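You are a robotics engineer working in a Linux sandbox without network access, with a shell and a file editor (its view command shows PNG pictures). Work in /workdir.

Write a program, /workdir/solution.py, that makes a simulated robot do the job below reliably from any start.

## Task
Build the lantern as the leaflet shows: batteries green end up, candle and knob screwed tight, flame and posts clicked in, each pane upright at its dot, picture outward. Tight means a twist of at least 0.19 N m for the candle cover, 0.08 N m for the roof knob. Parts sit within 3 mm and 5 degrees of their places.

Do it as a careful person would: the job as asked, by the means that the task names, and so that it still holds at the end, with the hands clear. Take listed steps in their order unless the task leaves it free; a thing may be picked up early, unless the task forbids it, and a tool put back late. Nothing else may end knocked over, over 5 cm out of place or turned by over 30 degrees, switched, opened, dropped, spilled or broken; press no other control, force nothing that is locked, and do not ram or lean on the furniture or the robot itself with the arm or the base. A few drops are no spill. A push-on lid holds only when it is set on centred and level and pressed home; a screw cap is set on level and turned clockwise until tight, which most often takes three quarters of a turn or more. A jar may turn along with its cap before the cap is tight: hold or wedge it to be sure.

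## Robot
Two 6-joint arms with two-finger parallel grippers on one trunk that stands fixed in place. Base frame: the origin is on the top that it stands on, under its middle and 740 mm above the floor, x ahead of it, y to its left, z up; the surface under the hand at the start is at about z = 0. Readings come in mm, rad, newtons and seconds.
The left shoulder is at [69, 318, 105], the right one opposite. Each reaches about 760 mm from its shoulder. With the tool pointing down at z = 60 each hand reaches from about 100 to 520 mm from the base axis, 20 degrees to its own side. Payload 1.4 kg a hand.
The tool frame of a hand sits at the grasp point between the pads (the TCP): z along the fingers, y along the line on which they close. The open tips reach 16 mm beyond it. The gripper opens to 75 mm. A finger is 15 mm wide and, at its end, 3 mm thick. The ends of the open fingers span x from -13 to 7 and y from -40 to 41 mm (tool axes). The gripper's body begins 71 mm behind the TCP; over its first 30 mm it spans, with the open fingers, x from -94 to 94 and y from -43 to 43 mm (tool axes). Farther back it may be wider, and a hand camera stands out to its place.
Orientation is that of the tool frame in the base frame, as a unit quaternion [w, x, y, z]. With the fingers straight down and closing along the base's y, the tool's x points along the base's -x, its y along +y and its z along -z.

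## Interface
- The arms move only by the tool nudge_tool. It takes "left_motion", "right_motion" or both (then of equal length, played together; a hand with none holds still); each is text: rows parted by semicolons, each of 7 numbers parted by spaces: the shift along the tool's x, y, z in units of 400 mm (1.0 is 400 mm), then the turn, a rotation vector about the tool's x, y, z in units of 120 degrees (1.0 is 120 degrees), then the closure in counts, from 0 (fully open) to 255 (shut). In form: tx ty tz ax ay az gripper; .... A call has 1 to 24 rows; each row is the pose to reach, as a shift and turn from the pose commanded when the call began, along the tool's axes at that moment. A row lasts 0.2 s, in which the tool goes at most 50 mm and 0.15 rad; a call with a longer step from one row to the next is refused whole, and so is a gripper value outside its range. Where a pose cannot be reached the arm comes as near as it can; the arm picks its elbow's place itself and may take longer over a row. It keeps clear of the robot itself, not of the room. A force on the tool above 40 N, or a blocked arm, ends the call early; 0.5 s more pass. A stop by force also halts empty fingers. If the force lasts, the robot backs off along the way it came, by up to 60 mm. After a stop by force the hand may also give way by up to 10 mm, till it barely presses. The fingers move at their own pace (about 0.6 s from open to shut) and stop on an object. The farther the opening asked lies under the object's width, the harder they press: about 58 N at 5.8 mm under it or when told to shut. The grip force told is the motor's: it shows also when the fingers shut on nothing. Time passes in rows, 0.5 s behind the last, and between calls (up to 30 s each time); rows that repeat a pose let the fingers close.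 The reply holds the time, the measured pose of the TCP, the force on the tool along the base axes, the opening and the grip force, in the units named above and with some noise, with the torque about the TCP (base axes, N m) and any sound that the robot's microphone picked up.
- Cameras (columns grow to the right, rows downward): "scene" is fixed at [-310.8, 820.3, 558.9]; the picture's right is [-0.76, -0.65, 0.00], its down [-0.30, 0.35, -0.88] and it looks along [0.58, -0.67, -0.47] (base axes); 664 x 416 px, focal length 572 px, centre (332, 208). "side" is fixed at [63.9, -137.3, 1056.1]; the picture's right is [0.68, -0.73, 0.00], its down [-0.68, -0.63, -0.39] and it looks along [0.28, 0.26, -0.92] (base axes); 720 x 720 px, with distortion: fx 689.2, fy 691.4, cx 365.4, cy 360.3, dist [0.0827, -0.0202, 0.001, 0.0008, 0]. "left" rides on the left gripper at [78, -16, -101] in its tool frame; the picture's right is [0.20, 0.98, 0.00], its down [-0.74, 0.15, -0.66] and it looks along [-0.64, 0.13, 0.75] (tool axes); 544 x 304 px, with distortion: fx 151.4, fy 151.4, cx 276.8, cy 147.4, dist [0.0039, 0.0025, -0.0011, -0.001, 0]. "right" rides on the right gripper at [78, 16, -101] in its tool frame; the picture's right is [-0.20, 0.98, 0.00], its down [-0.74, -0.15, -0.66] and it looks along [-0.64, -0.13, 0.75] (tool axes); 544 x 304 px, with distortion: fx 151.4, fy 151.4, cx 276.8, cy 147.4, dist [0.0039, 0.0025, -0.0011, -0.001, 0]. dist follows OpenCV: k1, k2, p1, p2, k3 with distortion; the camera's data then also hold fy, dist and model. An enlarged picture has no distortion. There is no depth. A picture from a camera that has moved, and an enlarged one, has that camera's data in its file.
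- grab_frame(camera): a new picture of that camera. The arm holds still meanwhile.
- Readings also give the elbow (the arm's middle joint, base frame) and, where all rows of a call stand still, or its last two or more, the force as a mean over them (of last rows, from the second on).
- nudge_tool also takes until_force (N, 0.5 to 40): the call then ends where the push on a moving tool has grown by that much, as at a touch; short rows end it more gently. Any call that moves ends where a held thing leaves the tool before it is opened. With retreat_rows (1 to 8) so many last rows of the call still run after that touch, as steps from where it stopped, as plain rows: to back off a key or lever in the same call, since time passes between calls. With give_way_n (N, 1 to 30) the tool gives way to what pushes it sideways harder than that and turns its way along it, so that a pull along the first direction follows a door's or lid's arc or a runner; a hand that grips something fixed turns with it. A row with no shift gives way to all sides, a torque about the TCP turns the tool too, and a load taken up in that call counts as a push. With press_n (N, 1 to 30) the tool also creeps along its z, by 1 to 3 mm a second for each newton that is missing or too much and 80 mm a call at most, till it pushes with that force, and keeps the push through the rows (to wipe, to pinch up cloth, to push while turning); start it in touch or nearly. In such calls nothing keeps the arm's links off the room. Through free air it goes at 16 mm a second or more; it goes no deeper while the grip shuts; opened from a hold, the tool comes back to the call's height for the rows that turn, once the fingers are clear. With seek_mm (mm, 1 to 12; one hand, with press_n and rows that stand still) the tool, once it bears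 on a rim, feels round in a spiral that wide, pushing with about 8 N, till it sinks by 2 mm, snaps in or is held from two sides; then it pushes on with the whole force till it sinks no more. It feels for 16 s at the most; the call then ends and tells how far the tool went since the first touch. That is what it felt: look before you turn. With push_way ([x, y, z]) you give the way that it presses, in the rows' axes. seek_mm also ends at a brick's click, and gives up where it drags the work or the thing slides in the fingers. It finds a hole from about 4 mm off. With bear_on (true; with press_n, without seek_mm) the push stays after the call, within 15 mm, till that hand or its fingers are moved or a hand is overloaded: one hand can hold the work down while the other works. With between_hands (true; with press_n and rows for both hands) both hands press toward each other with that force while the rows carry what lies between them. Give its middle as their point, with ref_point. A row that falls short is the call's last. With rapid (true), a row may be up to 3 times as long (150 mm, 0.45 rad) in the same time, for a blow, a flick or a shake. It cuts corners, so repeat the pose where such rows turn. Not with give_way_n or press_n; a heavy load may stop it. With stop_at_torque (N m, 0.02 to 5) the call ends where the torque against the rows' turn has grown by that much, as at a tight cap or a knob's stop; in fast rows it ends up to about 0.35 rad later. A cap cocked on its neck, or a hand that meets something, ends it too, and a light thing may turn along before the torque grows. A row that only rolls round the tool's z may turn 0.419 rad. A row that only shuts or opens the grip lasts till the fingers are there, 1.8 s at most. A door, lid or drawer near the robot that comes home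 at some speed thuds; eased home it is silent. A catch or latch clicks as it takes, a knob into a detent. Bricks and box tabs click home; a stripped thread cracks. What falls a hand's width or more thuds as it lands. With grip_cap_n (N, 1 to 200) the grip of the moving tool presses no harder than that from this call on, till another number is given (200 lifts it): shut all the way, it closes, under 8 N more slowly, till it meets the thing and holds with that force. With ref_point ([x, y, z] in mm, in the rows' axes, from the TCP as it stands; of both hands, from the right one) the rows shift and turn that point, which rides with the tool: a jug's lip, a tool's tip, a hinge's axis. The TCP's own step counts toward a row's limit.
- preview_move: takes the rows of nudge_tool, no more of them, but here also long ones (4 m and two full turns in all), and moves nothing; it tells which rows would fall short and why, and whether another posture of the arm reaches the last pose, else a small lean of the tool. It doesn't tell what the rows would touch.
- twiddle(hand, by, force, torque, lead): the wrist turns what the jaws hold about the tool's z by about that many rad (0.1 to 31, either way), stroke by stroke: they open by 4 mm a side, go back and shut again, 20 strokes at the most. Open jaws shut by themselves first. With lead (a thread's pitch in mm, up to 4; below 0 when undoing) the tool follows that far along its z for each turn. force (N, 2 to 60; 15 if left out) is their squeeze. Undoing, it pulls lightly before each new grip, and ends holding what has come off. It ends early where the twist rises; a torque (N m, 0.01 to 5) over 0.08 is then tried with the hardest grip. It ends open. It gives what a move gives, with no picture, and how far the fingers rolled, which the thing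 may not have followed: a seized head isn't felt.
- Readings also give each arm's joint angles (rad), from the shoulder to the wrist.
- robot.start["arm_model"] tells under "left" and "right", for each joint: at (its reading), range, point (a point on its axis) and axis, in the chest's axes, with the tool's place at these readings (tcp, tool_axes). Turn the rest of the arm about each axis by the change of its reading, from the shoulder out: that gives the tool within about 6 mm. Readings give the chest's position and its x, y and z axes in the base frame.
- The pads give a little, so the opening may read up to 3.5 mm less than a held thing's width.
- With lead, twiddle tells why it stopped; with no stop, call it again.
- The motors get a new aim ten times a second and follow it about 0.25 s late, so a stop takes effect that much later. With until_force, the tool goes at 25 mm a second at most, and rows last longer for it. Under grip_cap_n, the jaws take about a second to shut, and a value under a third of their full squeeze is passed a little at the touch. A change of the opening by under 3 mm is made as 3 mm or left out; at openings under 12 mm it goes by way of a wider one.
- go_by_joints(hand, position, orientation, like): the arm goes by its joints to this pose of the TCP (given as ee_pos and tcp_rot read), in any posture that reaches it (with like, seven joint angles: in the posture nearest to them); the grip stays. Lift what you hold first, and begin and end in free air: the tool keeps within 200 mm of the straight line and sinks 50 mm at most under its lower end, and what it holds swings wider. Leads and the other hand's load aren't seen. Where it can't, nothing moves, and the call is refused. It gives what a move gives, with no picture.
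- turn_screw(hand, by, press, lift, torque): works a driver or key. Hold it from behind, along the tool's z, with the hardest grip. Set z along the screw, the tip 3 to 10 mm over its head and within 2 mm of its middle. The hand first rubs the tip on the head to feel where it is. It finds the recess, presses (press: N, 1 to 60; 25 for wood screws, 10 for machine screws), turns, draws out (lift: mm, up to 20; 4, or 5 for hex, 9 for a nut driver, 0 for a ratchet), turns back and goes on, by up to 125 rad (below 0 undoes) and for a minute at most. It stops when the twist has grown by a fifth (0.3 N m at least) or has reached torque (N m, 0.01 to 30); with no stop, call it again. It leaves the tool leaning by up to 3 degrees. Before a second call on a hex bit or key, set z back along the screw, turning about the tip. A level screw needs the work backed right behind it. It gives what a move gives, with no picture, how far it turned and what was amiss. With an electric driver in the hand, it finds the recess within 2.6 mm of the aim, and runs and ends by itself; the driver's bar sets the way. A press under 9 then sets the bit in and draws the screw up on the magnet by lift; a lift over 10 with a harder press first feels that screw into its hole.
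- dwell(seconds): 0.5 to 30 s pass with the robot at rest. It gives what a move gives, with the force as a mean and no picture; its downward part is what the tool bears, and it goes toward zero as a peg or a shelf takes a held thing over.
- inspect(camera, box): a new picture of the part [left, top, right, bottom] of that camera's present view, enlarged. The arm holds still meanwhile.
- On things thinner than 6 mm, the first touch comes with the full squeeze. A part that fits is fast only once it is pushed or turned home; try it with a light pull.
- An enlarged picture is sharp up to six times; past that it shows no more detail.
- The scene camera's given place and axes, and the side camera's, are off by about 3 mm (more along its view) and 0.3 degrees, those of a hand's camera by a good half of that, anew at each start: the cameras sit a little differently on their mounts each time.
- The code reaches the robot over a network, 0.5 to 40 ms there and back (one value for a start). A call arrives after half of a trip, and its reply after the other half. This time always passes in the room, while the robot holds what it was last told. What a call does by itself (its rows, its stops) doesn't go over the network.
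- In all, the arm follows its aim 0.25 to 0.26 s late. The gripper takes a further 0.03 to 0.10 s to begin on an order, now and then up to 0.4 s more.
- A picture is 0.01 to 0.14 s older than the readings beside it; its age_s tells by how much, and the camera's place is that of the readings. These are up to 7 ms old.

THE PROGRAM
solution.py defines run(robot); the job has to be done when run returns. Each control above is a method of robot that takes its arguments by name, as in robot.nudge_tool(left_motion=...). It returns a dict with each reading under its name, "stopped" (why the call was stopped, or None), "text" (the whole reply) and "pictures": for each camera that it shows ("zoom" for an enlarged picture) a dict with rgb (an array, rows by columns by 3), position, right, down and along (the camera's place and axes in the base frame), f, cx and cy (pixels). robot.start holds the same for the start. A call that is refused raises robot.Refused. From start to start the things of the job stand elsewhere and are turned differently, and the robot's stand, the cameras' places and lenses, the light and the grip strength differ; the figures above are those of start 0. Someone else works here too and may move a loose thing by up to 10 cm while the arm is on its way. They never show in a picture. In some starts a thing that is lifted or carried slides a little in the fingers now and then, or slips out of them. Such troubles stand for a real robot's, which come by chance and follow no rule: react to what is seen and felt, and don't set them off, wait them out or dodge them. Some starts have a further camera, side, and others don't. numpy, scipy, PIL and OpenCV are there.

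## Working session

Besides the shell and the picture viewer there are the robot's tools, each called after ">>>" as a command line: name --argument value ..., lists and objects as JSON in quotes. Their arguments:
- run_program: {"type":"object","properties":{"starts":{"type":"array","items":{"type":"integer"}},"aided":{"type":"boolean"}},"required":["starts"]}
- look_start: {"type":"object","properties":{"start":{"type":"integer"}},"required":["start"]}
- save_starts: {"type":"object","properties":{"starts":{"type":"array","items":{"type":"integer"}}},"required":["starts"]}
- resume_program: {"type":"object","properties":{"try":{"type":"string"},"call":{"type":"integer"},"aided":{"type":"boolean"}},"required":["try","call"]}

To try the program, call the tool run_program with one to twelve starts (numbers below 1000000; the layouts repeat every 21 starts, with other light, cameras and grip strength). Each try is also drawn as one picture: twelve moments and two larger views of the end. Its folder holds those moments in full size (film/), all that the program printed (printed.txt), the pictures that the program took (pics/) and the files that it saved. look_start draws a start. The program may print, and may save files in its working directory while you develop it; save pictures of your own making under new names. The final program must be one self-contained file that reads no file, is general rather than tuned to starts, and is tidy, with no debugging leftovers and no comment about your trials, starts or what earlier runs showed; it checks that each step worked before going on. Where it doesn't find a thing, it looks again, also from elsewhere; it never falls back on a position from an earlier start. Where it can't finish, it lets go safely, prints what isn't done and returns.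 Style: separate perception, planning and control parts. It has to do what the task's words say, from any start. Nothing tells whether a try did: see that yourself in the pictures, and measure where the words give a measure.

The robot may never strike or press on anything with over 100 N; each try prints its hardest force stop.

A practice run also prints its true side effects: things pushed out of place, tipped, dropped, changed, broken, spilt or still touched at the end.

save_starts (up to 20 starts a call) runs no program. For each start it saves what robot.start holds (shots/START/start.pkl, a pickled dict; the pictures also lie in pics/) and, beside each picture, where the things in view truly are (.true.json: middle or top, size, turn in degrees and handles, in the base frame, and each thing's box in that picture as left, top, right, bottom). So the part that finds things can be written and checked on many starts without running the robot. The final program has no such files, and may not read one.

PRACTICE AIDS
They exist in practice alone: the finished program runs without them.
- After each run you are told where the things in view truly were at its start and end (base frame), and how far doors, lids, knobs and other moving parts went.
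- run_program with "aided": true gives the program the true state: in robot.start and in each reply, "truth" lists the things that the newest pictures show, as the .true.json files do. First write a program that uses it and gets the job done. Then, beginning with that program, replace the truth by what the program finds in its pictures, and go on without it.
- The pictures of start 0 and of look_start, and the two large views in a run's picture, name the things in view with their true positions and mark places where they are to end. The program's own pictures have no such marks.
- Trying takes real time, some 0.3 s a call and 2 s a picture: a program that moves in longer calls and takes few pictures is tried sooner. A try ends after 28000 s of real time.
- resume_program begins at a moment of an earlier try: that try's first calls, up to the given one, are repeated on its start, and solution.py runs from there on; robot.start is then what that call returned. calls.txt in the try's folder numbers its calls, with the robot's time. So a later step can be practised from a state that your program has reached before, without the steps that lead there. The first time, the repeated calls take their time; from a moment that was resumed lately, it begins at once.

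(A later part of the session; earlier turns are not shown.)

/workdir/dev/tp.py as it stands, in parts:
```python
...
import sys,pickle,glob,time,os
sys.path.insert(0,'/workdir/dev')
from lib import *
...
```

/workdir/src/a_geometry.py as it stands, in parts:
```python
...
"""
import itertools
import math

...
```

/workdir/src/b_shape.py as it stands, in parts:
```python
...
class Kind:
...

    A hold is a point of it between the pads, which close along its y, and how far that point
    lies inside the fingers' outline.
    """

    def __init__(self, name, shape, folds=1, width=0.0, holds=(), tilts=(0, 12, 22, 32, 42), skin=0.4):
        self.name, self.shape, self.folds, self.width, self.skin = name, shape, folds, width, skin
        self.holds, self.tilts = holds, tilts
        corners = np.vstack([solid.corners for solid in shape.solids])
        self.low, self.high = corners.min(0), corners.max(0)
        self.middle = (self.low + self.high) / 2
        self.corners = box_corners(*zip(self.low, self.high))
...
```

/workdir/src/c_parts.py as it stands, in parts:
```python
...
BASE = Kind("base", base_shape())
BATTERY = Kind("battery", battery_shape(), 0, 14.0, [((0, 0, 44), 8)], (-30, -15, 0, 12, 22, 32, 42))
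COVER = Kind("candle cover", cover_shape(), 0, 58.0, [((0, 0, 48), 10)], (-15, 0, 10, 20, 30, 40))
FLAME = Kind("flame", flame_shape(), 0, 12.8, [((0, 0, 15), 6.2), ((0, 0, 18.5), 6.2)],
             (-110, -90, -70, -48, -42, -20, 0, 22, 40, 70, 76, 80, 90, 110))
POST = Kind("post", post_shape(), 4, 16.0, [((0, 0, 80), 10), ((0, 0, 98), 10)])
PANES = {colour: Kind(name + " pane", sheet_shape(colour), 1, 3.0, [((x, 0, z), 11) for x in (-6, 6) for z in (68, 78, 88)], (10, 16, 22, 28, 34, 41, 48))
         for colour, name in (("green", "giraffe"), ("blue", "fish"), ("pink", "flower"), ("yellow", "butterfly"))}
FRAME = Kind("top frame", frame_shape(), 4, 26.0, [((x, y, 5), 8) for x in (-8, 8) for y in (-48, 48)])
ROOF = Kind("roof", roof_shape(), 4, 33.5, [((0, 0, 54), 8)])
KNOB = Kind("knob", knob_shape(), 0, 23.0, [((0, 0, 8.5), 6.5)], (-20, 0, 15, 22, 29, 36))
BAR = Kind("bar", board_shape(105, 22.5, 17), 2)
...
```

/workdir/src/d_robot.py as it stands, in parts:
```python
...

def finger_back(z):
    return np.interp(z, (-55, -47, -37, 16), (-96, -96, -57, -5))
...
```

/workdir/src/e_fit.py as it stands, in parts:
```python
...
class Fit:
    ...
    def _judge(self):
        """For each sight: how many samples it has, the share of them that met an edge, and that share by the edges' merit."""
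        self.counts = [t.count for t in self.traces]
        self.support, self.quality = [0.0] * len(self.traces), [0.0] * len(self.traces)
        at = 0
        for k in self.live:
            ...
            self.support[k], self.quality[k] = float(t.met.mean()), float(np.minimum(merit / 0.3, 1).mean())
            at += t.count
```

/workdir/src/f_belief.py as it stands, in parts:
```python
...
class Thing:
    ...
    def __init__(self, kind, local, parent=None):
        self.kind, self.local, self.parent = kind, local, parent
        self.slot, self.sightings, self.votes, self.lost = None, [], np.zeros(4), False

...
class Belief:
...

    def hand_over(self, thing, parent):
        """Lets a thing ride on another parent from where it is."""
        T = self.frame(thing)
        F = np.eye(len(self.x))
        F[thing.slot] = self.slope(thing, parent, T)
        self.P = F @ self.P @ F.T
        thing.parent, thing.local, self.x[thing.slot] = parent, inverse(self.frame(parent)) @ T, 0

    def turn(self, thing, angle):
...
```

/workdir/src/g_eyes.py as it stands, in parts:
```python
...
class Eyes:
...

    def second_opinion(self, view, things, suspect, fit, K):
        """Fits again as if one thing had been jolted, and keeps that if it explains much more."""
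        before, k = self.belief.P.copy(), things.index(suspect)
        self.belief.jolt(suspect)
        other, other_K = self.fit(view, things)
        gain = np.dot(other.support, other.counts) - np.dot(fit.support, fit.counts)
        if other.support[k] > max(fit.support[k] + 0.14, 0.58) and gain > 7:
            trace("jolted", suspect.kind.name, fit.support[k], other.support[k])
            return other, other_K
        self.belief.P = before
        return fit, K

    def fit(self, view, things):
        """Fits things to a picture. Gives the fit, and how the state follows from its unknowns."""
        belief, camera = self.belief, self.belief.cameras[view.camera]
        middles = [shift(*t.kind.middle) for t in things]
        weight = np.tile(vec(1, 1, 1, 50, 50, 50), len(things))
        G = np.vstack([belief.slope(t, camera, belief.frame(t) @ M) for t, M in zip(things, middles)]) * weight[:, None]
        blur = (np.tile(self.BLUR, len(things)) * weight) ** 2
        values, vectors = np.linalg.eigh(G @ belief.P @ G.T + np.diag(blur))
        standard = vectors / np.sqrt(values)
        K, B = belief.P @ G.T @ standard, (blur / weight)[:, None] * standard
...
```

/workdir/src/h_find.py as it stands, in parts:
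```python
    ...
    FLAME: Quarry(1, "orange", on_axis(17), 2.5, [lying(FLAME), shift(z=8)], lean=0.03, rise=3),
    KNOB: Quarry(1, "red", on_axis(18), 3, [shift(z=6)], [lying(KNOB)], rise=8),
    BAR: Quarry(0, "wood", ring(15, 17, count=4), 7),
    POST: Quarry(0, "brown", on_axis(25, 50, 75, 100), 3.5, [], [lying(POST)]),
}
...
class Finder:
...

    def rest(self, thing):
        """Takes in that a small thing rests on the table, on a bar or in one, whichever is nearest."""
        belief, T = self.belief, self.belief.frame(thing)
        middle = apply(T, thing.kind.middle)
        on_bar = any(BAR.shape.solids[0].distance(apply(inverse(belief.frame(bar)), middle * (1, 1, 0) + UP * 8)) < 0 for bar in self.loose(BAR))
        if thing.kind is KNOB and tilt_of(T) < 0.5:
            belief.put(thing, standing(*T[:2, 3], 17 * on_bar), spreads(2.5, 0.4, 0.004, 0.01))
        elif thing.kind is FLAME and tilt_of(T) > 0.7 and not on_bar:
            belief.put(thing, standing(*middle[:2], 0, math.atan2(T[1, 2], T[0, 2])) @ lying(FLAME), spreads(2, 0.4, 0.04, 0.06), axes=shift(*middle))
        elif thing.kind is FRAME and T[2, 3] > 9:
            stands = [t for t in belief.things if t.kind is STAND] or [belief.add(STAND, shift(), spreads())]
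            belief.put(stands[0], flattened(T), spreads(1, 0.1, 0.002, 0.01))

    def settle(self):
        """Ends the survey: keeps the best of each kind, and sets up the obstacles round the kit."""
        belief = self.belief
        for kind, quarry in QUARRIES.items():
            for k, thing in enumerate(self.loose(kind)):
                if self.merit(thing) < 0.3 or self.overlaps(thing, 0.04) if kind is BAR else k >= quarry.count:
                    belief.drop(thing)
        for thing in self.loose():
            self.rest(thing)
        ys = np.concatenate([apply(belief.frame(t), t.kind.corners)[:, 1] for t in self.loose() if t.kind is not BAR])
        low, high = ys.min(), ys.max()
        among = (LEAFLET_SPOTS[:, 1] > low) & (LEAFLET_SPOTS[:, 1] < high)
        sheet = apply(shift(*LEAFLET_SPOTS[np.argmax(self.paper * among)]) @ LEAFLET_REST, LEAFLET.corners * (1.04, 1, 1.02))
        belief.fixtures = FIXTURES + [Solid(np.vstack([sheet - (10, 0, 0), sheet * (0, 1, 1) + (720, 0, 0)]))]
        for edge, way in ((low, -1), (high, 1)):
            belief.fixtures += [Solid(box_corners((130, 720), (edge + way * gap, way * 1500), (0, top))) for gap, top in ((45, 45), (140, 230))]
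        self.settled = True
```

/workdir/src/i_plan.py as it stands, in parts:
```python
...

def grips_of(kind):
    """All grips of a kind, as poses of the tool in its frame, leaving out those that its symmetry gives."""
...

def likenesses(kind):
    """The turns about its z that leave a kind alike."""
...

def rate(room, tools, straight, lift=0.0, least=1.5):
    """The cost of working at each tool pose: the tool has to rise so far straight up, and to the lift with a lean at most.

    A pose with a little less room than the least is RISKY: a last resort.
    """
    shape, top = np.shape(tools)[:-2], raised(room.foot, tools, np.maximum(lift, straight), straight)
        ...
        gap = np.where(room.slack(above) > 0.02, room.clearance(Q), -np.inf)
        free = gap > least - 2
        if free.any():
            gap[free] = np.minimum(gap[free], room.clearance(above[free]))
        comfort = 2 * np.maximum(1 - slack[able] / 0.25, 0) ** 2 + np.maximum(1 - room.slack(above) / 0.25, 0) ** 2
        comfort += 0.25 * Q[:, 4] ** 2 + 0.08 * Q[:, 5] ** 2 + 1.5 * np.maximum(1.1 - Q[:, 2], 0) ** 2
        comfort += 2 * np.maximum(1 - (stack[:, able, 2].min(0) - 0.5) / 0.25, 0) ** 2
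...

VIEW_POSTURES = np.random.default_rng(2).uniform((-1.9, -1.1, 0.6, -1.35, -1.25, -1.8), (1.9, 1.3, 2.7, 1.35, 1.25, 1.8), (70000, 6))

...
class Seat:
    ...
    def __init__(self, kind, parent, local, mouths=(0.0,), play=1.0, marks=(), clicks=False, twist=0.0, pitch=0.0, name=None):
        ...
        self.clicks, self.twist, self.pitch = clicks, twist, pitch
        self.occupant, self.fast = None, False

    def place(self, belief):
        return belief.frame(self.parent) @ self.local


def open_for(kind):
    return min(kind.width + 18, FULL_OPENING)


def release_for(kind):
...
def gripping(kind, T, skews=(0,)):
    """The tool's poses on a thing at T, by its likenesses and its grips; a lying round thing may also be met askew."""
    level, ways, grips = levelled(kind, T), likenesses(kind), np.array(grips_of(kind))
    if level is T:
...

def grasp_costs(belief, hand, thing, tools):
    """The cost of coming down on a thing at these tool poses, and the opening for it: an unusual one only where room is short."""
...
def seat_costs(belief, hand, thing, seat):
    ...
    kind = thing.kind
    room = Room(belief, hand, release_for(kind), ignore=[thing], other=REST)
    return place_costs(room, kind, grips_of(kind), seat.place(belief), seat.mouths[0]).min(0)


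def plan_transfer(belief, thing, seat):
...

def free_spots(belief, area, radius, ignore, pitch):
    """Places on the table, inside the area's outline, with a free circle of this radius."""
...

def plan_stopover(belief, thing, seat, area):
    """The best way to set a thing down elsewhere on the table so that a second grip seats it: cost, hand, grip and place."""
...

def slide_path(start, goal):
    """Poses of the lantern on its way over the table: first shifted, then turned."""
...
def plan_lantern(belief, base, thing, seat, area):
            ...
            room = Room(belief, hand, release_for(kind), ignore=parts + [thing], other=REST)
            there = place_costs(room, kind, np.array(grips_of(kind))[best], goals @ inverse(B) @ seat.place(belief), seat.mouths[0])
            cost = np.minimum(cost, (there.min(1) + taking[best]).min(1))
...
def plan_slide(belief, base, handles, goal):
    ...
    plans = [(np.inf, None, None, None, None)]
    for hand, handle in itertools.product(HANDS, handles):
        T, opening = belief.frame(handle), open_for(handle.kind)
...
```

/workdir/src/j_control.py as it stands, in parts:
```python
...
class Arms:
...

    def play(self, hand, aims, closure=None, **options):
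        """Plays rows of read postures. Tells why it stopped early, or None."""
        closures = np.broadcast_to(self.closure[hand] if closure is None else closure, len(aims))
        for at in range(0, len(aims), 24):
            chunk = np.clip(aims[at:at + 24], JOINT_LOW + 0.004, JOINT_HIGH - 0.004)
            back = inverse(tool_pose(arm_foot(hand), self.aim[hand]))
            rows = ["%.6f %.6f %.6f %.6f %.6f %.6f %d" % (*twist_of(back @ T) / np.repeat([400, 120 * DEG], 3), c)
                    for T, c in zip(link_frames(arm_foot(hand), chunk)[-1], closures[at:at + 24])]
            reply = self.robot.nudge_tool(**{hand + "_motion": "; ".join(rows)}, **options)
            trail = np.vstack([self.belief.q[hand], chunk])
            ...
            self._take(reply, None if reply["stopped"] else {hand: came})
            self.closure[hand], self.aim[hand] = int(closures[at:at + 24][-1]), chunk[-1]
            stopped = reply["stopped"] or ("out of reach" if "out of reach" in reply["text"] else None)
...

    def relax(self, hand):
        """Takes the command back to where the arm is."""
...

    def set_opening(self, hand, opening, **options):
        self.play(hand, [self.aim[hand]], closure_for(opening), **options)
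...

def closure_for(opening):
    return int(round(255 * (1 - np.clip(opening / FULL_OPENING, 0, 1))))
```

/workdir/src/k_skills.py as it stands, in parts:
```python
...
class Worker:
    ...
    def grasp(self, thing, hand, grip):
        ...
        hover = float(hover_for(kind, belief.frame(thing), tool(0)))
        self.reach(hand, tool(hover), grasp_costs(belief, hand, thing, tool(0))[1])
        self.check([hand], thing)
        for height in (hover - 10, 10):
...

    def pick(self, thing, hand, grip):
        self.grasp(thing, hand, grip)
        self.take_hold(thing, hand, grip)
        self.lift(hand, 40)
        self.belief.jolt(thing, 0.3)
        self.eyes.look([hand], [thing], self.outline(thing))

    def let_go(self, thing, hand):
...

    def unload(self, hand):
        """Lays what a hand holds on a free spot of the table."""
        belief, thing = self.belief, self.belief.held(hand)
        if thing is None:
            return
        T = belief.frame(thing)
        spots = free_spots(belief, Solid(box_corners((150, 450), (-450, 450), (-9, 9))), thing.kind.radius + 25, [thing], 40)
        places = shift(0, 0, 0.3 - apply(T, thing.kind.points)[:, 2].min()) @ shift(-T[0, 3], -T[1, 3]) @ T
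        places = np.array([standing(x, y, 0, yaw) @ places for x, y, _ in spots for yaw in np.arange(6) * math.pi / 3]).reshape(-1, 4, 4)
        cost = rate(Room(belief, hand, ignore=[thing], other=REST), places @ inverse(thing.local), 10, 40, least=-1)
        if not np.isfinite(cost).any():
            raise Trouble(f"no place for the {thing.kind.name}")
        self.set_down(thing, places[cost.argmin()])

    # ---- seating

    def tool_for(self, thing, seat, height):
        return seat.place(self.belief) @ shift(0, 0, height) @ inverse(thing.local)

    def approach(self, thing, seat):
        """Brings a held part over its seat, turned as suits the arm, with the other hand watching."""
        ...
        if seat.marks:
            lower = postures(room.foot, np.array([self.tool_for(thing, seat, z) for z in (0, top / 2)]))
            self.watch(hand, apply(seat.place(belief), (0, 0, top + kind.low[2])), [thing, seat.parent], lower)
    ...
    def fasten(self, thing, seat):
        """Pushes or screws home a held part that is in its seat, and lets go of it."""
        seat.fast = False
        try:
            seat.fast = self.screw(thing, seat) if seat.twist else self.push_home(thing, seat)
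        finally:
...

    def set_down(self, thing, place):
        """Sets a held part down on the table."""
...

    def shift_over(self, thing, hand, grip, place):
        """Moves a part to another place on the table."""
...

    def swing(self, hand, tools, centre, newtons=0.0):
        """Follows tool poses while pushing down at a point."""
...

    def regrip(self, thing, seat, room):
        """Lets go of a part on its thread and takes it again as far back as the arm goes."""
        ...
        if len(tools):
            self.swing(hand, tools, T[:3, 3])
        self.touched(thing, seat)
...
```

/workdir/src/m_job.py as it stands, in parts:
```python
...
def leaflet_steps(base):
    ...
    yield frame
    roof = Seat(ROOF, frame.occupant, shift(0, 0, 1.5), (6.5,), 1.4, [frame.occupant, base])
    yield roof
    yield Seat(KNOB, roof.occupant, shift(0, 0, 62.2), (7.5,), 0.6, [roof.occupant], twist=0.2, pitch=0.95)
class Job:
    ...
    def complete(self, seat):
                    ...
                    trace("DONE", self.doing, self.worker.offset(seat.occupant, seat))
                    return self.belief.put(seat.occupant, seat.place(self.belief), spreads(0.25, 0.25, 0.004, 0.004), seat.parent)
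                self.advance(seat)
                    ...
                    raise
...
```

View /workdir/view/a.jpg

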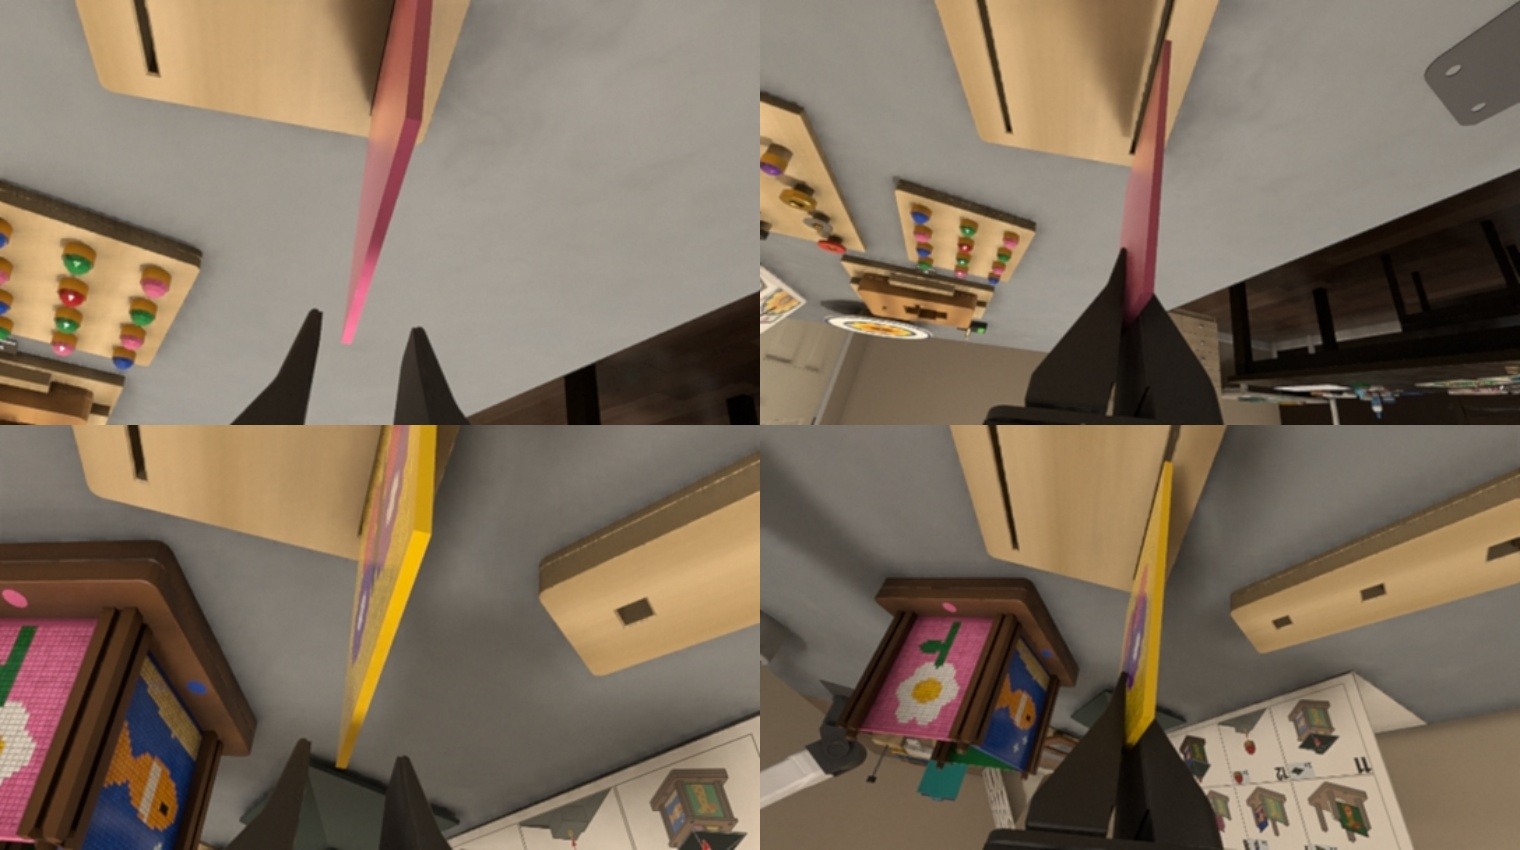

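```bash
cd /workdir && cp -r src /tmp/w/src_ctx9 && cat dev/ed.py && cat > /tmp/w/p1.py <<'E'
import sys;sys.path.insert(0,'/workdir/dev')
from ed import *
# ---- kinds: grips for fallen things
sub('src/b_shape.py','''    A hold is a point of it between the pads, which close along its y, and how far that point
    lies inside the fingers' outline.
    """

    def __init__(self, name, shape, folds=1, width=0.0, holds=(), tilts=(0, 12, 22, 32, 42), skin=0.4):
        self.name, self.shape, self.folds, self.width, self.skin = name, shape, folds, width, skin
        self.holds, self.tilts = holds, tilts
''','''    A hold is a point of it between the pads, which close along its y, and how far that point
    lies inside the fingers' outline. The low holds and tilts are for when it lies on the table.
    """

    def __init__(self, name, shape, folds=1, width=0.0, holds=(), tilts=(0, 12, 22, 32, 42),
                 low_holds=(), low_tilts=(-75, -65, -55, -45, 45, 55, 65, 75), skin=0.4):
        self.name, self.shape, self.folds, self.width, self.skin = name, shape, folds, width, skin
        self.holds, self.tilts = holds, tilts
        self.low_holds, self.low_tilts = (low_holds, low_tilts) if low_holds else (holds, tilts)
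''')
sub('src/c_parts.py','[((0, 0, 44), 8)], (-30, -15, 0, 12, 22, 32, 42))','[((0, 0, 44), 8)], (-30, -15, 0, 12, 22, 32, 42), [((0, 0, 43), 5.5)])')
sub('src/c_parts.py','[((0, 0, 48), 10)], (-15, 0, 10, 20, 30, 40))','[((0, 0, 48), 10)], (-15, 0, 10, 20, 30, 40), [((0, 0, 38), 10)])')
sub('src/c_parts.py','[((0, 0, 80), 10), ((0, 0, 98), 10)])','[((0, 0, 80), 10), ((0, 0, 98), 10)], low_holds=[((0, 0, 95), 6)])')
sub('src/c_parts.py','[((x, y, 5), 8) for x in (-8, 8) for y in (-48, 48)])','[((x, y, 5), 8) for x in (-8, 8) for y in (-48, 48)],\n             low_holds=[((x, y, 4.5), 5.5) for x in (-8, 8) for y in (-48, 48)], low_tilts=(-12, 0, 12, 22))')
sub('src/c_parts.py','[((0, 0, 8.5), 6.5)], (-20, 0, 15, 22, 29, 36))','[((0, 0, 8.5), 6.5)], (-20, 0, 15, 22, 29, 36), [((0, 0, 7.5), 6.5)])')

# ---- robot: lead for a push
sub('src/d_robot.py','''def finger_back(z):''','''def bends(foot, Q, points, newtons):
    """For a stack of postures: how far the command has to lead the soft joints to push down at a point."""
    torques = [sense * (np.cross(points - T[:, :3, 3], -newtons * UP) * T[:, :3, axis]).sum(1)
               for T, (_, axis, sense, _) in zip(link_frames(foot, Q), JOINTS)]
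    return np.column_stack(torques) / 1000 / JOINT_STIFFNESS


def finger_back(z):''')

# ---- belief
sub('src/f_belief.py','''        self.slot, self.sightings, self.votes, self.lost = None, [], np.zeros(4), False''','''        self.slot, self.sightings, self.votes = None, [], np.zeros(4)
        self.lost, self.fixed = False, False''')
sub('src/f_belief.py','''    def hand_over(self, thing, parent):
        """Lets a thing ride on another parent from where it is."""
        T = self.frame(thing)
        F = np.eye(len(self.x))
        F[thing.slot] = self.slope(thing, parent, T)
        self.P = F @ self.P @ F.T
        thing.parent, thing.local, self.x[thing.slot] = parent, inverse(self.frame(parent)) @ T, 0
''','''    def unsettle(self, thing):
        """Allows for a thing leaning in its seat."""
        self.loosen(thing, spreads(0.8, 2, 0.09, 0.05))

    def shake(self, hand):
        """Allows for an arm being off by more than usual in this posture."""
        at = self.joint_slots[hand].start + 24 + np.arange(6)
        self.P[at, at] += 0.012 ** 2
''')

# ---- eyes
between('src/g_eyes.py','    def second_opinion(','    def fit(self, view, things):','''    def second_opinion(self, view, things, suspect, fit, K):
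        """Fits again under each guess at what has shifted, and keeps the one that explains much more."""
        belief, k, guesses = self.belief, things.index(suspect), []
        if view.camera in HANDS and len({root_of(t) for t, count in zip(things, fit.counts) if count >= 8}) > 1:
            guesses.append((belief.shake, view.camera))
        guesses.append((belief.jolt, suspect))
        if root_of(suspect) is not suspect and not suspect.fixed:
            guesses.append((belief.unsettle, suspect))
        before, least = belief.P, max(fit.support[k] + 0.14, 0.58)
        best = fit.score + 7, before, fit, K
        for allow, subject in guesses:
            belief.P = before.copy()
            allow(subject)
            other, other_K = self.fit(view, things)
            if other.support[k] > least and other.score > best[0]:
                trace("jolted", allow.__name__, suspect.kind.name, fit.support[k], other.support[k], fit.score, other.score)
                best = other.score + 3, belief.P, other, other_K
        belief.P = best[1]
        return best[2:]

''')
sub('src/e_fit.py','''        """For each sight: how many samples it has, the share of them that met an edge, and that share by the edges' merit."""''','''        """For each sight: how many samples it has, the share of them that met an edge, and that share by the edges' merit.

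        The score counts the samples that met an edge, less something for unlikely unknowns.
        """''')
sub('src/e_fit.py','''            at += t.count
''','''            at += t.count
        self.score = np.dot(self.support, self.counts) - 0.25 * self.x @ self.x
''')

# ---- finding
sub('src/h_find.py','''[shift(z=6)], [lying(KNOB)], rise=8),''','''[shift(z=6), lying(KNOB)], rise=8),''')
sub('src/h_find.py','''on_axis(25, 50, 75, 100), 3.5, [], [lying(POST)]),''','''on_axis(25, 50, 75, 100), 3.5, [shift(z=19)], [lying(POST)], lean=0.04),''')
between('src/h_find.py','    def rest(self, thing):','    def settle(self):','''    def rest(self, thing):
        """Takes in what a thing that has been found rests on."""
        belief, kind, T = self.belief, thing.kind, self.belief.frame(thing)
        middle, toppled = apply(T, kind.middle), tilt_of(T) > 0.7
        if kind is FRAME and T[2, 3] > 9:
            stands = [t for t in belief.things if t.kind is STAND] or [belief.add(STAND, shift(), spreads())]
            belief.put(stands[0], flattened(T), spreads(1, 0.1, 0.002, 0.01))
        elif toppled and not self.on_bar(thing):
            place = standing(*middle[:2], 0, math.atan2(T[1, 2], T[0, 2])) @ lying(kind)
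            belief.put(thing, place, spreads(2, 0.4, 0.04, 0.06), axes=shift(*middle))
        elif kind is KNOB and not toppled:
            belief.put(thing, standing(*T[:2, 3], BAR.high[2] * self.on_bar(thing)), spreads(2.5, 0.6, 0.004, 0.01))

    def on_bar(self, thing):
        """Tells by its place and its height whether a thing rests on a bar; if not, bars are moved off its place."""
        belief, T = self.belief, self.belief.frame(thing)
        middle, low = apply(T, thing.kind.middle), apply(T, thing.kind.points)[:, 2].min()
        offsets = {bar: apply(inverse(belief.frame(bar)), middle)[:2] for bar in self.loose(BAR)}
        over = any((np.abs(offset) < BAR.high[:2]).all() for offset in offsets.values())
        doubt = belief.doubt(thing, None, middle)[2] + 1.5
        if (3 if over else -3) + (low ** 2 - (low - BAR.high[2]) ** 2) / (2 * doubt ** 2) > 0:
            return True
        for bar, offset in offsets.items():
            depth = BAR.high[:2] + thing.kind.radius + 1 - np.abs(offset)
            if depth.min() > 0:
                bar.local = bar.local @ shift(*-np.sign(offset) * depth * (depth == depth.min()))
        return False

''')
E
python3 /tmp/w/p1.py; grep -n "hand_over\|\.doubt(\|twist=\|\.wait(" src/*.py | cut -c1-150
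```

```text
def sub(p,a,b,n=1):
    p='/workdir/'+p;s=open(p).read();assert a in s,(p,a);open(p,'w').write(s.replace(a,b,n))
def between(p,a,b,new):
    """replace from the start of a up to (not including) b; b=None: to the end"""
    p='/workdir/'+p;s=open(p).read();i=s.index(a);j=len(s) if b is None else s.index(b,i+1);open(p,'w').write(s[:i]+new+s[j:])
src/h_find.py:340:        doubt = belief.doubt(thing, None, middle)[2] + 1.5
src/i_plan.py:255:    def __init__(self, kind, parent, local, mouths=(0.0,), play=1.0, marks=(), clicks=False, twist=0.0, pitch=0.0, name=None):
src/j_control.py:158:    def bend(self, hand, posture, point, newtons, twist=0.0):
src/j_control.py:163:    def press(self, hand, point, newtons, twist=0.0):
src/m_job.py:11:    cover = Seat(COVER, base, shift(0, 0, BASE_TOP), (51, 14), 1.0, [base], twist=0.38, pitch=3.0)
src/m_job.py:25:    yield Seat(KNOB, roof.occupant, shift(0, 0, 62.2), (7.5,), 0.6, [roof.occupant], twist=0.2, pitch=0.95)
```

```bash
cd /workdir && cat > /tmp/w/p2.py <<'E'
import sys;sys.path.insert(0,'/workdir/dev')
from ed import *
P='src/i_plan.py'
between(P,'def grips_of(kind):','def likenesses(','''def lies(kind, T):
    """Whether a thing at T lies low on the table."""
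    return T[2, 3] < 9 if kind is FRAME else tilt_of(T) > 0.7


def grips_of(kind, low):
    """All grips of a kind, as poses of the tool in its frame, leaving out those that its symmetry gives."""
    holds, tilts = (kind.low_holds, kind.low_tilts) if low else (kind.holds, kind.tilts)
    sides = (0, math.pi) if kind.folds == 1 else (0,)
    return np.array([turn_z(side) @ grip_pose(point, bite, tilt * DEG) for side in sides for point, bite in holds for tilt in tilts])


def grips_for(belief, thing):
    """The grips in which a thing can be carried from where it is."""
    if thing.parent in HANDS:
        return inverse(thing.local)[None]
    return grips_of(thing.kind, lies(thing.kind, belief.frame(thing)))


''')
sub(P,'''def rate(room, tools, straight, lift=0.0, least=1.5):
    """The cost of working at each tool pose: the tool has to rise so far straight up, and to the lift with a lean at most.

    A pose with a little less room than the least is RISKY: a last resort.
''','''def rate(room, tools, straight, lift=0.0, least=1.5, push=0.0):
    """The cost of working at each tool pose: the tool has to rise so far straight up, and to the lift with a lean at most.

    It also has to push down with so many newtons. A pose with a little less room than the least is RISKY: a last resort.
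''')
sub(P,'''        free = gap > least - 2
        if free.any():
            gap[free] = np.minimum(gap[free], room.clearance(above[free]))
        comfort = 2 * np.maximum(1 - slack[able] / 0.25, 0) ** 2 + np.maximum(1 - room.slack(above) / 0.25, 0) ** 2
''','''        free, pushing = gap > least - 2, Q + bends(room.foot, Q, np.reshape(tools, (-1, 4, 4))[able, :3, 3], push)
        if free.any():
            gap[free] = np.minimum(gap[free], room.clearance(above[free]))
        if free.any() and push:
            gap[free] = np.minimum(gap[free], room.own_gap(pushing[free]))
        comfort = 2 * np.maximum(1 - slack[able] / 0.25, 0) ** 2 + np.maximum(1 - room.slack(above) / 0.25, 0) ** 2
        comfort += 6 * np.maximum(-room.slack(pushing), 0)
''')
sub(P,'''(-1.9, -1.1, 0.6, -1.35''','''(-1.9, -0.7, 0.6, -1.35''')
sub(P,'''        self.occupant, self.fast = None, False
''','''        self.push = 33.0 if clicks else 50 * twist
        self.occupant, self.fast, self.moves = None, False, []
''')
sub(P,'''likenesses(kind), np.array(grips_of(kind))''','''likenesses(kind), grips_of(kind, lies(kind, T))''')
between(P,'def grasp_costs(','def free_spots(','''def grasp_costs(belief, hand, thing, tools, push=0.0):
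    """The cost of coming down on a thing at these tool poses, and the opening for it: an unusual one only where room is short.

    Poses like those that have been tried on it cost more.
    """
    lift, usual, trials = hover_for(thing.kind, belief.frame(thing), tools), open_for(thing.kind), []
    again = sum(2 * (np.linalg.norm((tools - T)[..., :3, :] * (1, 1, 1, 0.01), axis=(-2, -1)) < 0.35) for T in thing.tried)
    for opening in (usual, release_for(thing.kind), min(usual + 7, FULL_OPENING)):
        trials.append((rate(Room(belief, hand, opening, other=REST), tools, 16, lift, push=push) + again, opening))
        if trials[-1][0].min() < RISKY:
            break
    return min(trials, key=lambda trial: trial[0].min())


def pick_costs(belief, hand, thing, skews=(0,), push=0.0):
    """For each grip of a thing: the least cost of taking it so, and that grip as the thing now stands."""
    if thing.parent in HANDS:
        return vec(0 if thing.parent == hand else np.inf), grips_for(belief, thing)
    T = belief.frame(thing)
    tools = gripping(thing.kind, T, skews)
    cost = grasp_costs(belief, hand, thing, tools, push)[0] + 12 * np.abs(tools[..., :3, 1] @ T[:3, 2])
    return cost.min(0), inverse(T) @ tools[cost.argmin(0), np.arange(cost.shape[1])]


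def place_costs(room, seat, grips, places):
    """For places of a seat (any leading axes), likenesses and grips: the cost of seating the part."""
    turned = np.asarray(places)[..., None, None, :, :] @ likenesses(seat.kind)[:, None]
    tools, height = turned @ grips, seat.mouths[0]
    lever = tools[..., :2, 3] - tools[..., :2, :3] @ WRIST_TO_TCP - turned[..., :2, 3]
    cost = rate(room, tools, height + 7, max(height + 14, 36), push=seat.push) + 0.6 * (lever ** 2).sum(-1) / 150 ** 2
    return np.where(seat.twist * (grips[:, 2, 2] + 0.65) > 0, np.inf, cost)


def seat_costs(belief, hand, thing, seat, grips):
    """For each of these grips of a thing: the least cost of seating it so."""
    room = Room(belief, hand, release_for(thing.kind), ignore=[thing], other=REST)
    return place_costs(room, seat, grips, seat.place(belief)).min(0)


def turn_costs(belief, thing, seat):
    """For each likeness of a held thing: the cost of seating it turned so, with less to spare than a plan has."""
    room, top = Room(belief, thing.parent, release_for(thing.kind), ignore=[thing], other=REST), seat.mouths[0]
    tools = seat.tools(belief, thing, 0, likenesses(thing.kind))
    return rate(room, tools, top + 2, top + 14, -3, seat.push) + 0.1 * np.abs(np.nan_to_num(postures(room.foot, tools)[:, 5]))


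def plan_transfer(belief, thing, seat):
    """The best way to bring a thing to its seat in one grip: cost, hand and grip."""
    plans = []
    for hand in HANDS:
        cost, grips = pick_costs(belief, hand, thing)
        if np.isfinite(cost).any():
            cost = cost + seat_costs(belief, hand, thing, seat, grips_for(belief, thing))
        plans.append((cost.min(), hand, grips[cost.argmin()]))
    return min(plans, key=lambda plan: plan[0])


def plan_regrip(belief, thing, seat):
    """The best way to take hold of a thing in its seat: cost, hand and grip."""
    plans = [(cost.min(), hand, grips[cost.argmin()]) for hand in HANDS for cost, grips in [pick_costs(belief, hand, thing, push=seat.push)]]
    return min(plans, key=lambda plan: plan[0])


''')
sub(P,'''        return belief.frame(self.parent) @ self.local
''','''        return belief.frame(self.parent) @ self.local

    def tools(self, belief, thing, height, turned=np.eye(4)):
        """The tool's pose that has a held thing at this height over the seat."""
        above = self.place(belief) @ shift(0, 0, height) if self.parent else shift(0, 0, height) @ self.local
        return above @ turned @ inverse(thing.local)
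''')
between(P,'def plan_stopover(','def slide_path(','''def on_table(kind, attitude):
    """A turned kind, raised or lowered so that it just touches the table."""
    return shift(0, 0, 0.3 - apply(attitude, kind.points)[:, 2].min()) @ attitude


def plan_stopover(belief, thing, seat, area):
    """The best way to set a thing down elsewhere on the table so that a second grip seats it: cost, hand, grip and place.

    A thing that can stand is stood up there; it may be let go of with a lean from which it rights itself.
    """
    kind, low = thing.kind, thing.kind in (FLAME, POST)
    rest = on_table(kind, lying(kind) if low else shift())
    leans = (0, -0.3, 0.3, -0.6, 0.6) if not low and tilt_of(belief.frame(thing)) > 0.7 else (0,)
    attitudes = np.array([on_table(kind, turn_y(lean * math.atan2(kind.radius, kind.middle[2])) @ rest) for lean in leans])
    spots = free_spots(belief, area, max(math.hypot(*apply(rest, kind.corners).max(0)[:2]), 25) + 10, [thing], 45)
    yaws = turns(2, np.arange(0, 360, 30) * DEG)
    if not len(spots):
        return np.inf, None, None, None
    places = np.array([shift(*spot) @ yaws for spot in spots])
    ways = turns(2, (0, math.pi) if low else (0,))[:, None]
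    rooms = {hand: Room(belief, hand, open_for(kind), ignore=[thing], other=REST) for hand in HANDS}

    def costs(hand, poses, grips, before):
        cost, useful = np.full(poses.shape[:-2] + (len(grips),), np.inf), np.isfinite(before)
        if useful.any():
            cost[..., useful] = rate(rooms[hand], poses[..., None, None, :, :] @ ways @ grips[useful], 16, 40).min(-2) + before[useful]
        return cost

    seconds = grips_of(kind, low or kind is FRAME)
    onward = np.min([costs(hand, places @ rest, seconds, seat_costs(belief, hand, thing, seat, seconds)) for hand in HANDS], (0, 3))
    onward, plans = onward if low else onward.min(1, keepdims=True) if kind.folds == 0 else onward, []
    for hand in HANDS:
        taking, grips = pick_costs(belief, hand, thing, SKEWS)
        cost = costs(hand, places[:, :, None] @ attitudes, grips_for(belief, thing), taking)
        cost += onward[:, :, None, None] + 2 * np.abs(leans)[:, None]
        spot, yaw, lean, grip = np.unravel_index(cost.argmin(), cost.shape)
        plans.append((cost.min(), hand, grips[grip], places[spot, yaw] @ attitudes[lean]))
    return min(plans, key=lambda plan: plan[0])


def plan_rest(belief, thing, attitude, grips, area):
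    """The best place on the table to rest a held thing in this attitude, with room for all these grips: cost and place."""
    spots = free_spots(belief, area, thing.kind.radius + 20, [thing], 40)
    places = np.reshape([shift(*spot) @ turns(2, np.arange(12) * math.pi / 6) for spot in spots], (-1, 4, 4)) @ on_table(thing.kind, attitude)
    room = Room(belief, thing.parent, release_for(thing.kind), ignore=[thing], other=REST)
    cost = rate(room, places[:, None] @ grips, 10, 40, least=0).max(1)
    return (cost.min(), places[cost.argmin()]) if len(spots) else (np.inf, None)


''')
sub(P,'''place_costs(room, kind, np.array(grips_of(kind))[best], goals @ inverse(B) @ seat.place(belief), seat.mouths[0])''','''place_costs(room, seat, grips_for(belief, thing)[best], goals @ inverse(B) @ seat.place(belief))''')
sub(P,'''itertools.product(HANDS, handles):''','''itertools.product([hand for hand in HANDS if not belief.held(hand)], handles):''')
sub('src/f_belief.py','''self.lost, self.fixed = False, False''','''self.lost, self.fixed, self.tried = False, False, []''')

# ---- control
C='src/j_control.py'
sub(C,'''        """Plays rows of read postures. Tells why it stopped early, or None."""
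        closures = np.broadcast_to(self.closure[hand] if closure is None else closure, len(aims))
        for at in range(0, len(aims), 24):
            chunk = np.clip(aims[at:at + 24], JOINT_LOW + 0.004, JOINT_HIGH - 0.004)
            back = inverse(tool_pose(arm_foot(hand), self.aim[hand]))
            rows = ["%.6f %.6f %.6f %.6f %.6f %.6f %d" % (*twist_of(back @ T) / np.repeat([400, 120 * DEG], 3), c)
                    for T, c in zip(link_frames(arm_foot(hand), chunk)[-1], closures[at:at + 24])]
''','''        """Plays rows of read postures, with more between them where they lie far apart. Tells why it stopped early, or None."""
        closure, steps = self.closure[hand] if closure is None else closure, [self.aim[hand]]
        for aim in np.clip(aims, JOINT_LOW + 0.004, JOINT_HIGH - 0.004):
            count = math.ceil(max(gap_between(*link_frames(arm_foot(hand), np.array([steps[-1], aim]))[-1]) / vec(47, 0.143)))
            steps += list(np.linspace(steps[-1], aim, count + 2 if count > 1 else 2)[1:])
        for at in range(1, len(steps), 24):
            chunk = np.array(steps[at:at + 24])
            back = inverse(tool_pose(arm_foot(hand), self.aim[hand]))
            rows = ["%.6f %.6f %.6f %.6f %.6f %.6f %d" % (*twist_of(back @ T) / np.repeat([400, 120 * DEG], 3), closure)
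                    for T in link_frames(arm_foot(hand), chunk)[-1]]
''')
sub(C,'''int(closures[at:at + 24][-1]), chunk[-1]''','''closure, chunk[-1]''')
between(C,'    def bend(self, hand','    def relax(','''    def press(self, hand, point, newtons):
        """Pushes down at a point, from where the arm is."""
        self.anchor(hand)
        lead = bends(self.belief.foot(hand), self.belief.posture(hand)[None], point, newtons)[0]
        aim = self.belief.q[hand] + self.sag[hand] + lead
        return self.play(hand, self.paced(hand, [self.aim[hand], aim], 0.25) + [aim])

    def swing(self, hand, tools, point, newtons=0.0):
        """Follows tool poses while pushing down at a point."""
        self.anchor(hand)
        foot = self.belief.foot(hand)
        return self.play(hand, self.aims_for(hand, tools) + bends(foot, self.postures_for(hand, tools), point, newtons))

''')
between(C,'    def set_opening(','def closure_for','''    def set_opening(self, hand, opening):
        self.play(hand, [self.aim[hand]], closure_for(opening))


''')
sub(C,'def play(self, hand, aims, closure=None, **options):','def play(self, hand, aims, closure=None):')
sub(C,'''"; ".join(rows)}, **options)''','''"; ".join(rows)})''')

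K='src/k_skills.py'
between(K,'    def swing(self, hand','    def regrip(','')
sub(K,'self.swing(','self.arms.swing(',9)
sub(K,'''        self.reach(hand, tool(hover), grasp_costs(belief, hand, thing, tool(0))[1])
''','''        opening = grasp_costs(belief, hand, thing, tool(0))[1]
        thing.tried.append(tool(0))
        self.reach(hand, tool(hover), opening)
''')
between(K,'    def unload(self, hand):','    # ---- seating','')
between(K,'    def tool_for(','    def approach(','''    def tool_for(self, thing, seat, height):
        return seat.tools(self.belief, thing, height)

''')
sub(K,'''        room = Room(belief, hand, release_for(kind), ignore=[thing], other=REST)
        tools = seat.place(belief) @ likenesses(kind) @ inverse(thing.local)
        cost = rate(room, tools, top + 2, top + 14, least=-3) + 0.1 * np.abs(np.nan_to_num(postures(room.foot, tools)[:, 5]))
''','''        cost = turn_costs(belief, thing, seat)
''')
sub(K,'lower = postures(room.foot, np.array([self.tool_for','lower = postures(belief.foot(hand), np.array([self.tool_for')
sub(K,'''        seat.fast = False
        try:''','''        seat.fast = False
        thing.tried.append(self.belief.frame(thing.parent))
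        try:''')
between(K,'    def set_down(','    def shift_over(','''    def stand(self, thing, place):
        """Lowers a held part onto the table."""
        hand, seat = thing.parent, Seat(thing.kind, None, place)
        self.reach(hand, self.tool_for(thing, seat, 20))
        self.eyes.look([hand], [thing], self.outline(thing))
        self.arms.hover(hand, self.tool_for(thing, seat, 7))
        self.arms.line(hand, self.tool_for(thing, seat, -2.5), step=2)
        self.arms.relax(hand)
        T = self.belief.frame(thing)
        self.belief.put(thing, on_table(thing.kind, T if tilt_of(T) > 0.7 else flattened(T)), spreads(3, 0.3, 0.02, 0.06))

    def set_down(self, thing, place):
        """Leaves a held part on the table."""
        hand = thing.parent
        self.stand(thing, place)
        self.let_go(thing, hand)
        self.check([hand], thing)

    def straighten(self, thing, place):
        """Rests a part that has slid in the fingers on the table, and takes it again as it was taken at first."""
        hand = thing.parent
        self.stand(thing, place)
        self.arms.set_opening(hand, release_for(thing.kind))
        self.eyes.look([hand], [thing], self.outline(thing))
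        self.arms.creep(hand, self.belief.frame(thing) @ self.grip, step=4)
        self.shut(thing, hand)
        self.take_up(thing, hand, self.grip)

''')
sub(K,'''    def pick(self, thing, hand, grip):
        self.grasp(thing, hand, grip)
        self.take_hold(thing, hand, grip)
        self.lift(hand, 40)
        self.belief.jolt(thing, 0.3)
        self.eyes.look([hand], [thing], self.outline(thing))
''','''    def take_up(self, thing, hand, grip):
        """Lifts a thing on which the fingers have shut, and looks how it hangs."""
        self.take_hold(thing, hand, grip)
        self.lift(hand, 40)
        self.belief.jolt(thing, 0.3)
        self.eyes.look([hand], [thing], self.outline(thing))

    def pick(self, thing, hand, grip):
        self.grasp(thing, hand, grip)
        self.take_up(thing, hand, grip)
''')

J='src/m_job.py'
sub(J,'''[frame.occupant, base])
    yield roof''','''[frame.occupant] + marks)
    yield roof''')
sub(J,'''                    return self.belief.put(seat.occupant,''','''                    seat.occupant.fixed = True
                    return self.belief.put(seat.occupant,''')
sub(J,'''            except Trouble as trouble:
                trace("TROUBLE", self.doing, repr(trouble))
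                troubles.append(trouble)
''','''            except (Trouble, self.arms.robot.Refused) as trouble:
                trace("TROUBLE", self.doing, repr(trouble))
                troubles.append(trouble if isinstance(trouble, Trouble) else Trouble(trouble))
''')
between(J,'    def options(self, seat):','    def mend(','''    def supply(self, kind):
        """The parts of a kind that are still to be built in."""
        things = [t for t in self.belief.things if t.kind is kind and root_of(t) is not self.base]
        if not things:
            raise Trouble(f"no {kind.name} is left")
        if all(root_of(t).lost for t in things):
            raise Lost(root_of(things[0]))
        return [t for t in things if not root_of(t).lost]

    def resting_place(self, thing):
        """Where a held part can be left as it hangs: cost and place."""
        T = self.belief.frame(thing)
        return plan_rest(self.belief, thing, pose(T[:3, :3]), inverse(thing.local)[None], self.area)

    def options(self, seat):
        """The moves that lead toward filling an empty seat: cost, skill and its arguments."""
        belief, worker, kind, held = self.belief, self.worker, seat.kind, self.in_hand()
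        if held:
            thing, cost, options = held, np.inf, []
            if kind is not FLAME and np.isfinite(seat_costs(belief, held.parent, held, seat, worker.grip[None])[0]):
                effort, place = plan_rest(belief, held, shift(), np.array([inverse(held.local), worker.grip]), self.area)
                options.append((effort, worker.straighten, (held, place)))
            if kind is not POST and kind not in PANES.values():
                effort, place = self.resting_place(held)
                options.append((effort + 4, worker.set_down, (held, place)))
        else:
            (cost, hand, grip), thing = min(((plan_transfer(belief, t, seat), t) for t in self.supply(kind)), key=lambda plan: plan[0][0])
            options = [(cost, worker.pick, (thing, hand, grip))]
        parts = belief.family(self.base)
        handles = [t for t in parts if t.kind is POST] or [t for t in parts if t.kind is COVER]
        if cost > 2.5 and handles and not any(t.kind is FRAME for t in parts):
            effort, goal = plan_lantern(belief, self.base, thing, seat, self.area)
            options.append((effort, worker.slide, (self.base, handles, goal)))
        if cost > 4 and thing.parent is None:
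            effort, *stopover = plan_stopover(belief, thing, seat, self.area)
            options.append((effort + 2, worker.shift_over, (thing, *stopover)))
        return [option for option in options if np.isfinite(option[0])]

    def advance(self, seat):
        """Makes the next move toward filling a seat."""
        worker, held = self.worker, self.in_hand()
        if held and np.isfinite(turn_costs(self.belief, held, seat)).any():
            return worker.insert(held, seat)
        if seat.occupant:
            thing, seat.fast = seat.occupant, False
            cost, hand, grip = plan_regrip(self.belief, thing, seat)
            trace("again", seat.name, cost, worker.offset(thing, seat))
            if not np.isfinite(cost):
                raise Trouble(f"no grip on the {seat.name}")
            if worker.entered(seat):
                return worker.refit(thing, seat, hand, grip)
            worker.pick(thing, hand, grip)
            seat.occupant = None
            return None
        options = sorted(self.options(seat), key=lambda option: option[0] + 3 * seat.moves.count(option[1]))
        trace("plan", seat.name, [(o[1].__name__, round(float(o[0]), 1)) for o in options], *[(o[2][1], round(180 - tilt_of(o[2][2]) / DEG)) for o in options[:1] if o[1] in (worker.pick, worker.shift_over)])
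        if not options:
            raise Trouble(f"no way to bring the {seat.name} to its seat")
        _, skill, arguments = options[0]
        seat.moves.append(skill)
        return skill(*arguments)

''')
between(J,'    def leave(self):','def run(robot):','''    def unload(self, hand):
        """Lays what a hand holds on a free spot of the table."""
        thing = self.belief.held(hand)
        if thing:
            cost, place = self.resting_place(thing)
            if np.isfinite(cost):
                self.worker.set_down(thing, place)

    def leave(self):
        """Puts down whatever is held and takes both hands clear."""
        for hand in HANDS:
            for move in (self.worker.withdraw, self.unload, lambda h: self.arms.go(h, REST)):
                with contextlib.suppress(Trouble, self.arms.robot.Refused):
                    move(hand)


''')
sub('src/a_geometry.py','import itertools\n','import contextlib\nimport itertools\n')
E
python3 /tmp/w/p2.py && dev/build.sh && python3 -c "
import sys;sys.path.insert(0,'dev');import lib"; grep -n "STOP" runs/034_start148/log.txt | head -3 | cut -c1-250; ls runs/034_start148/cp
```

```text
ls: cannot access 'runs/034_start148/cp': No such file or directory
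```

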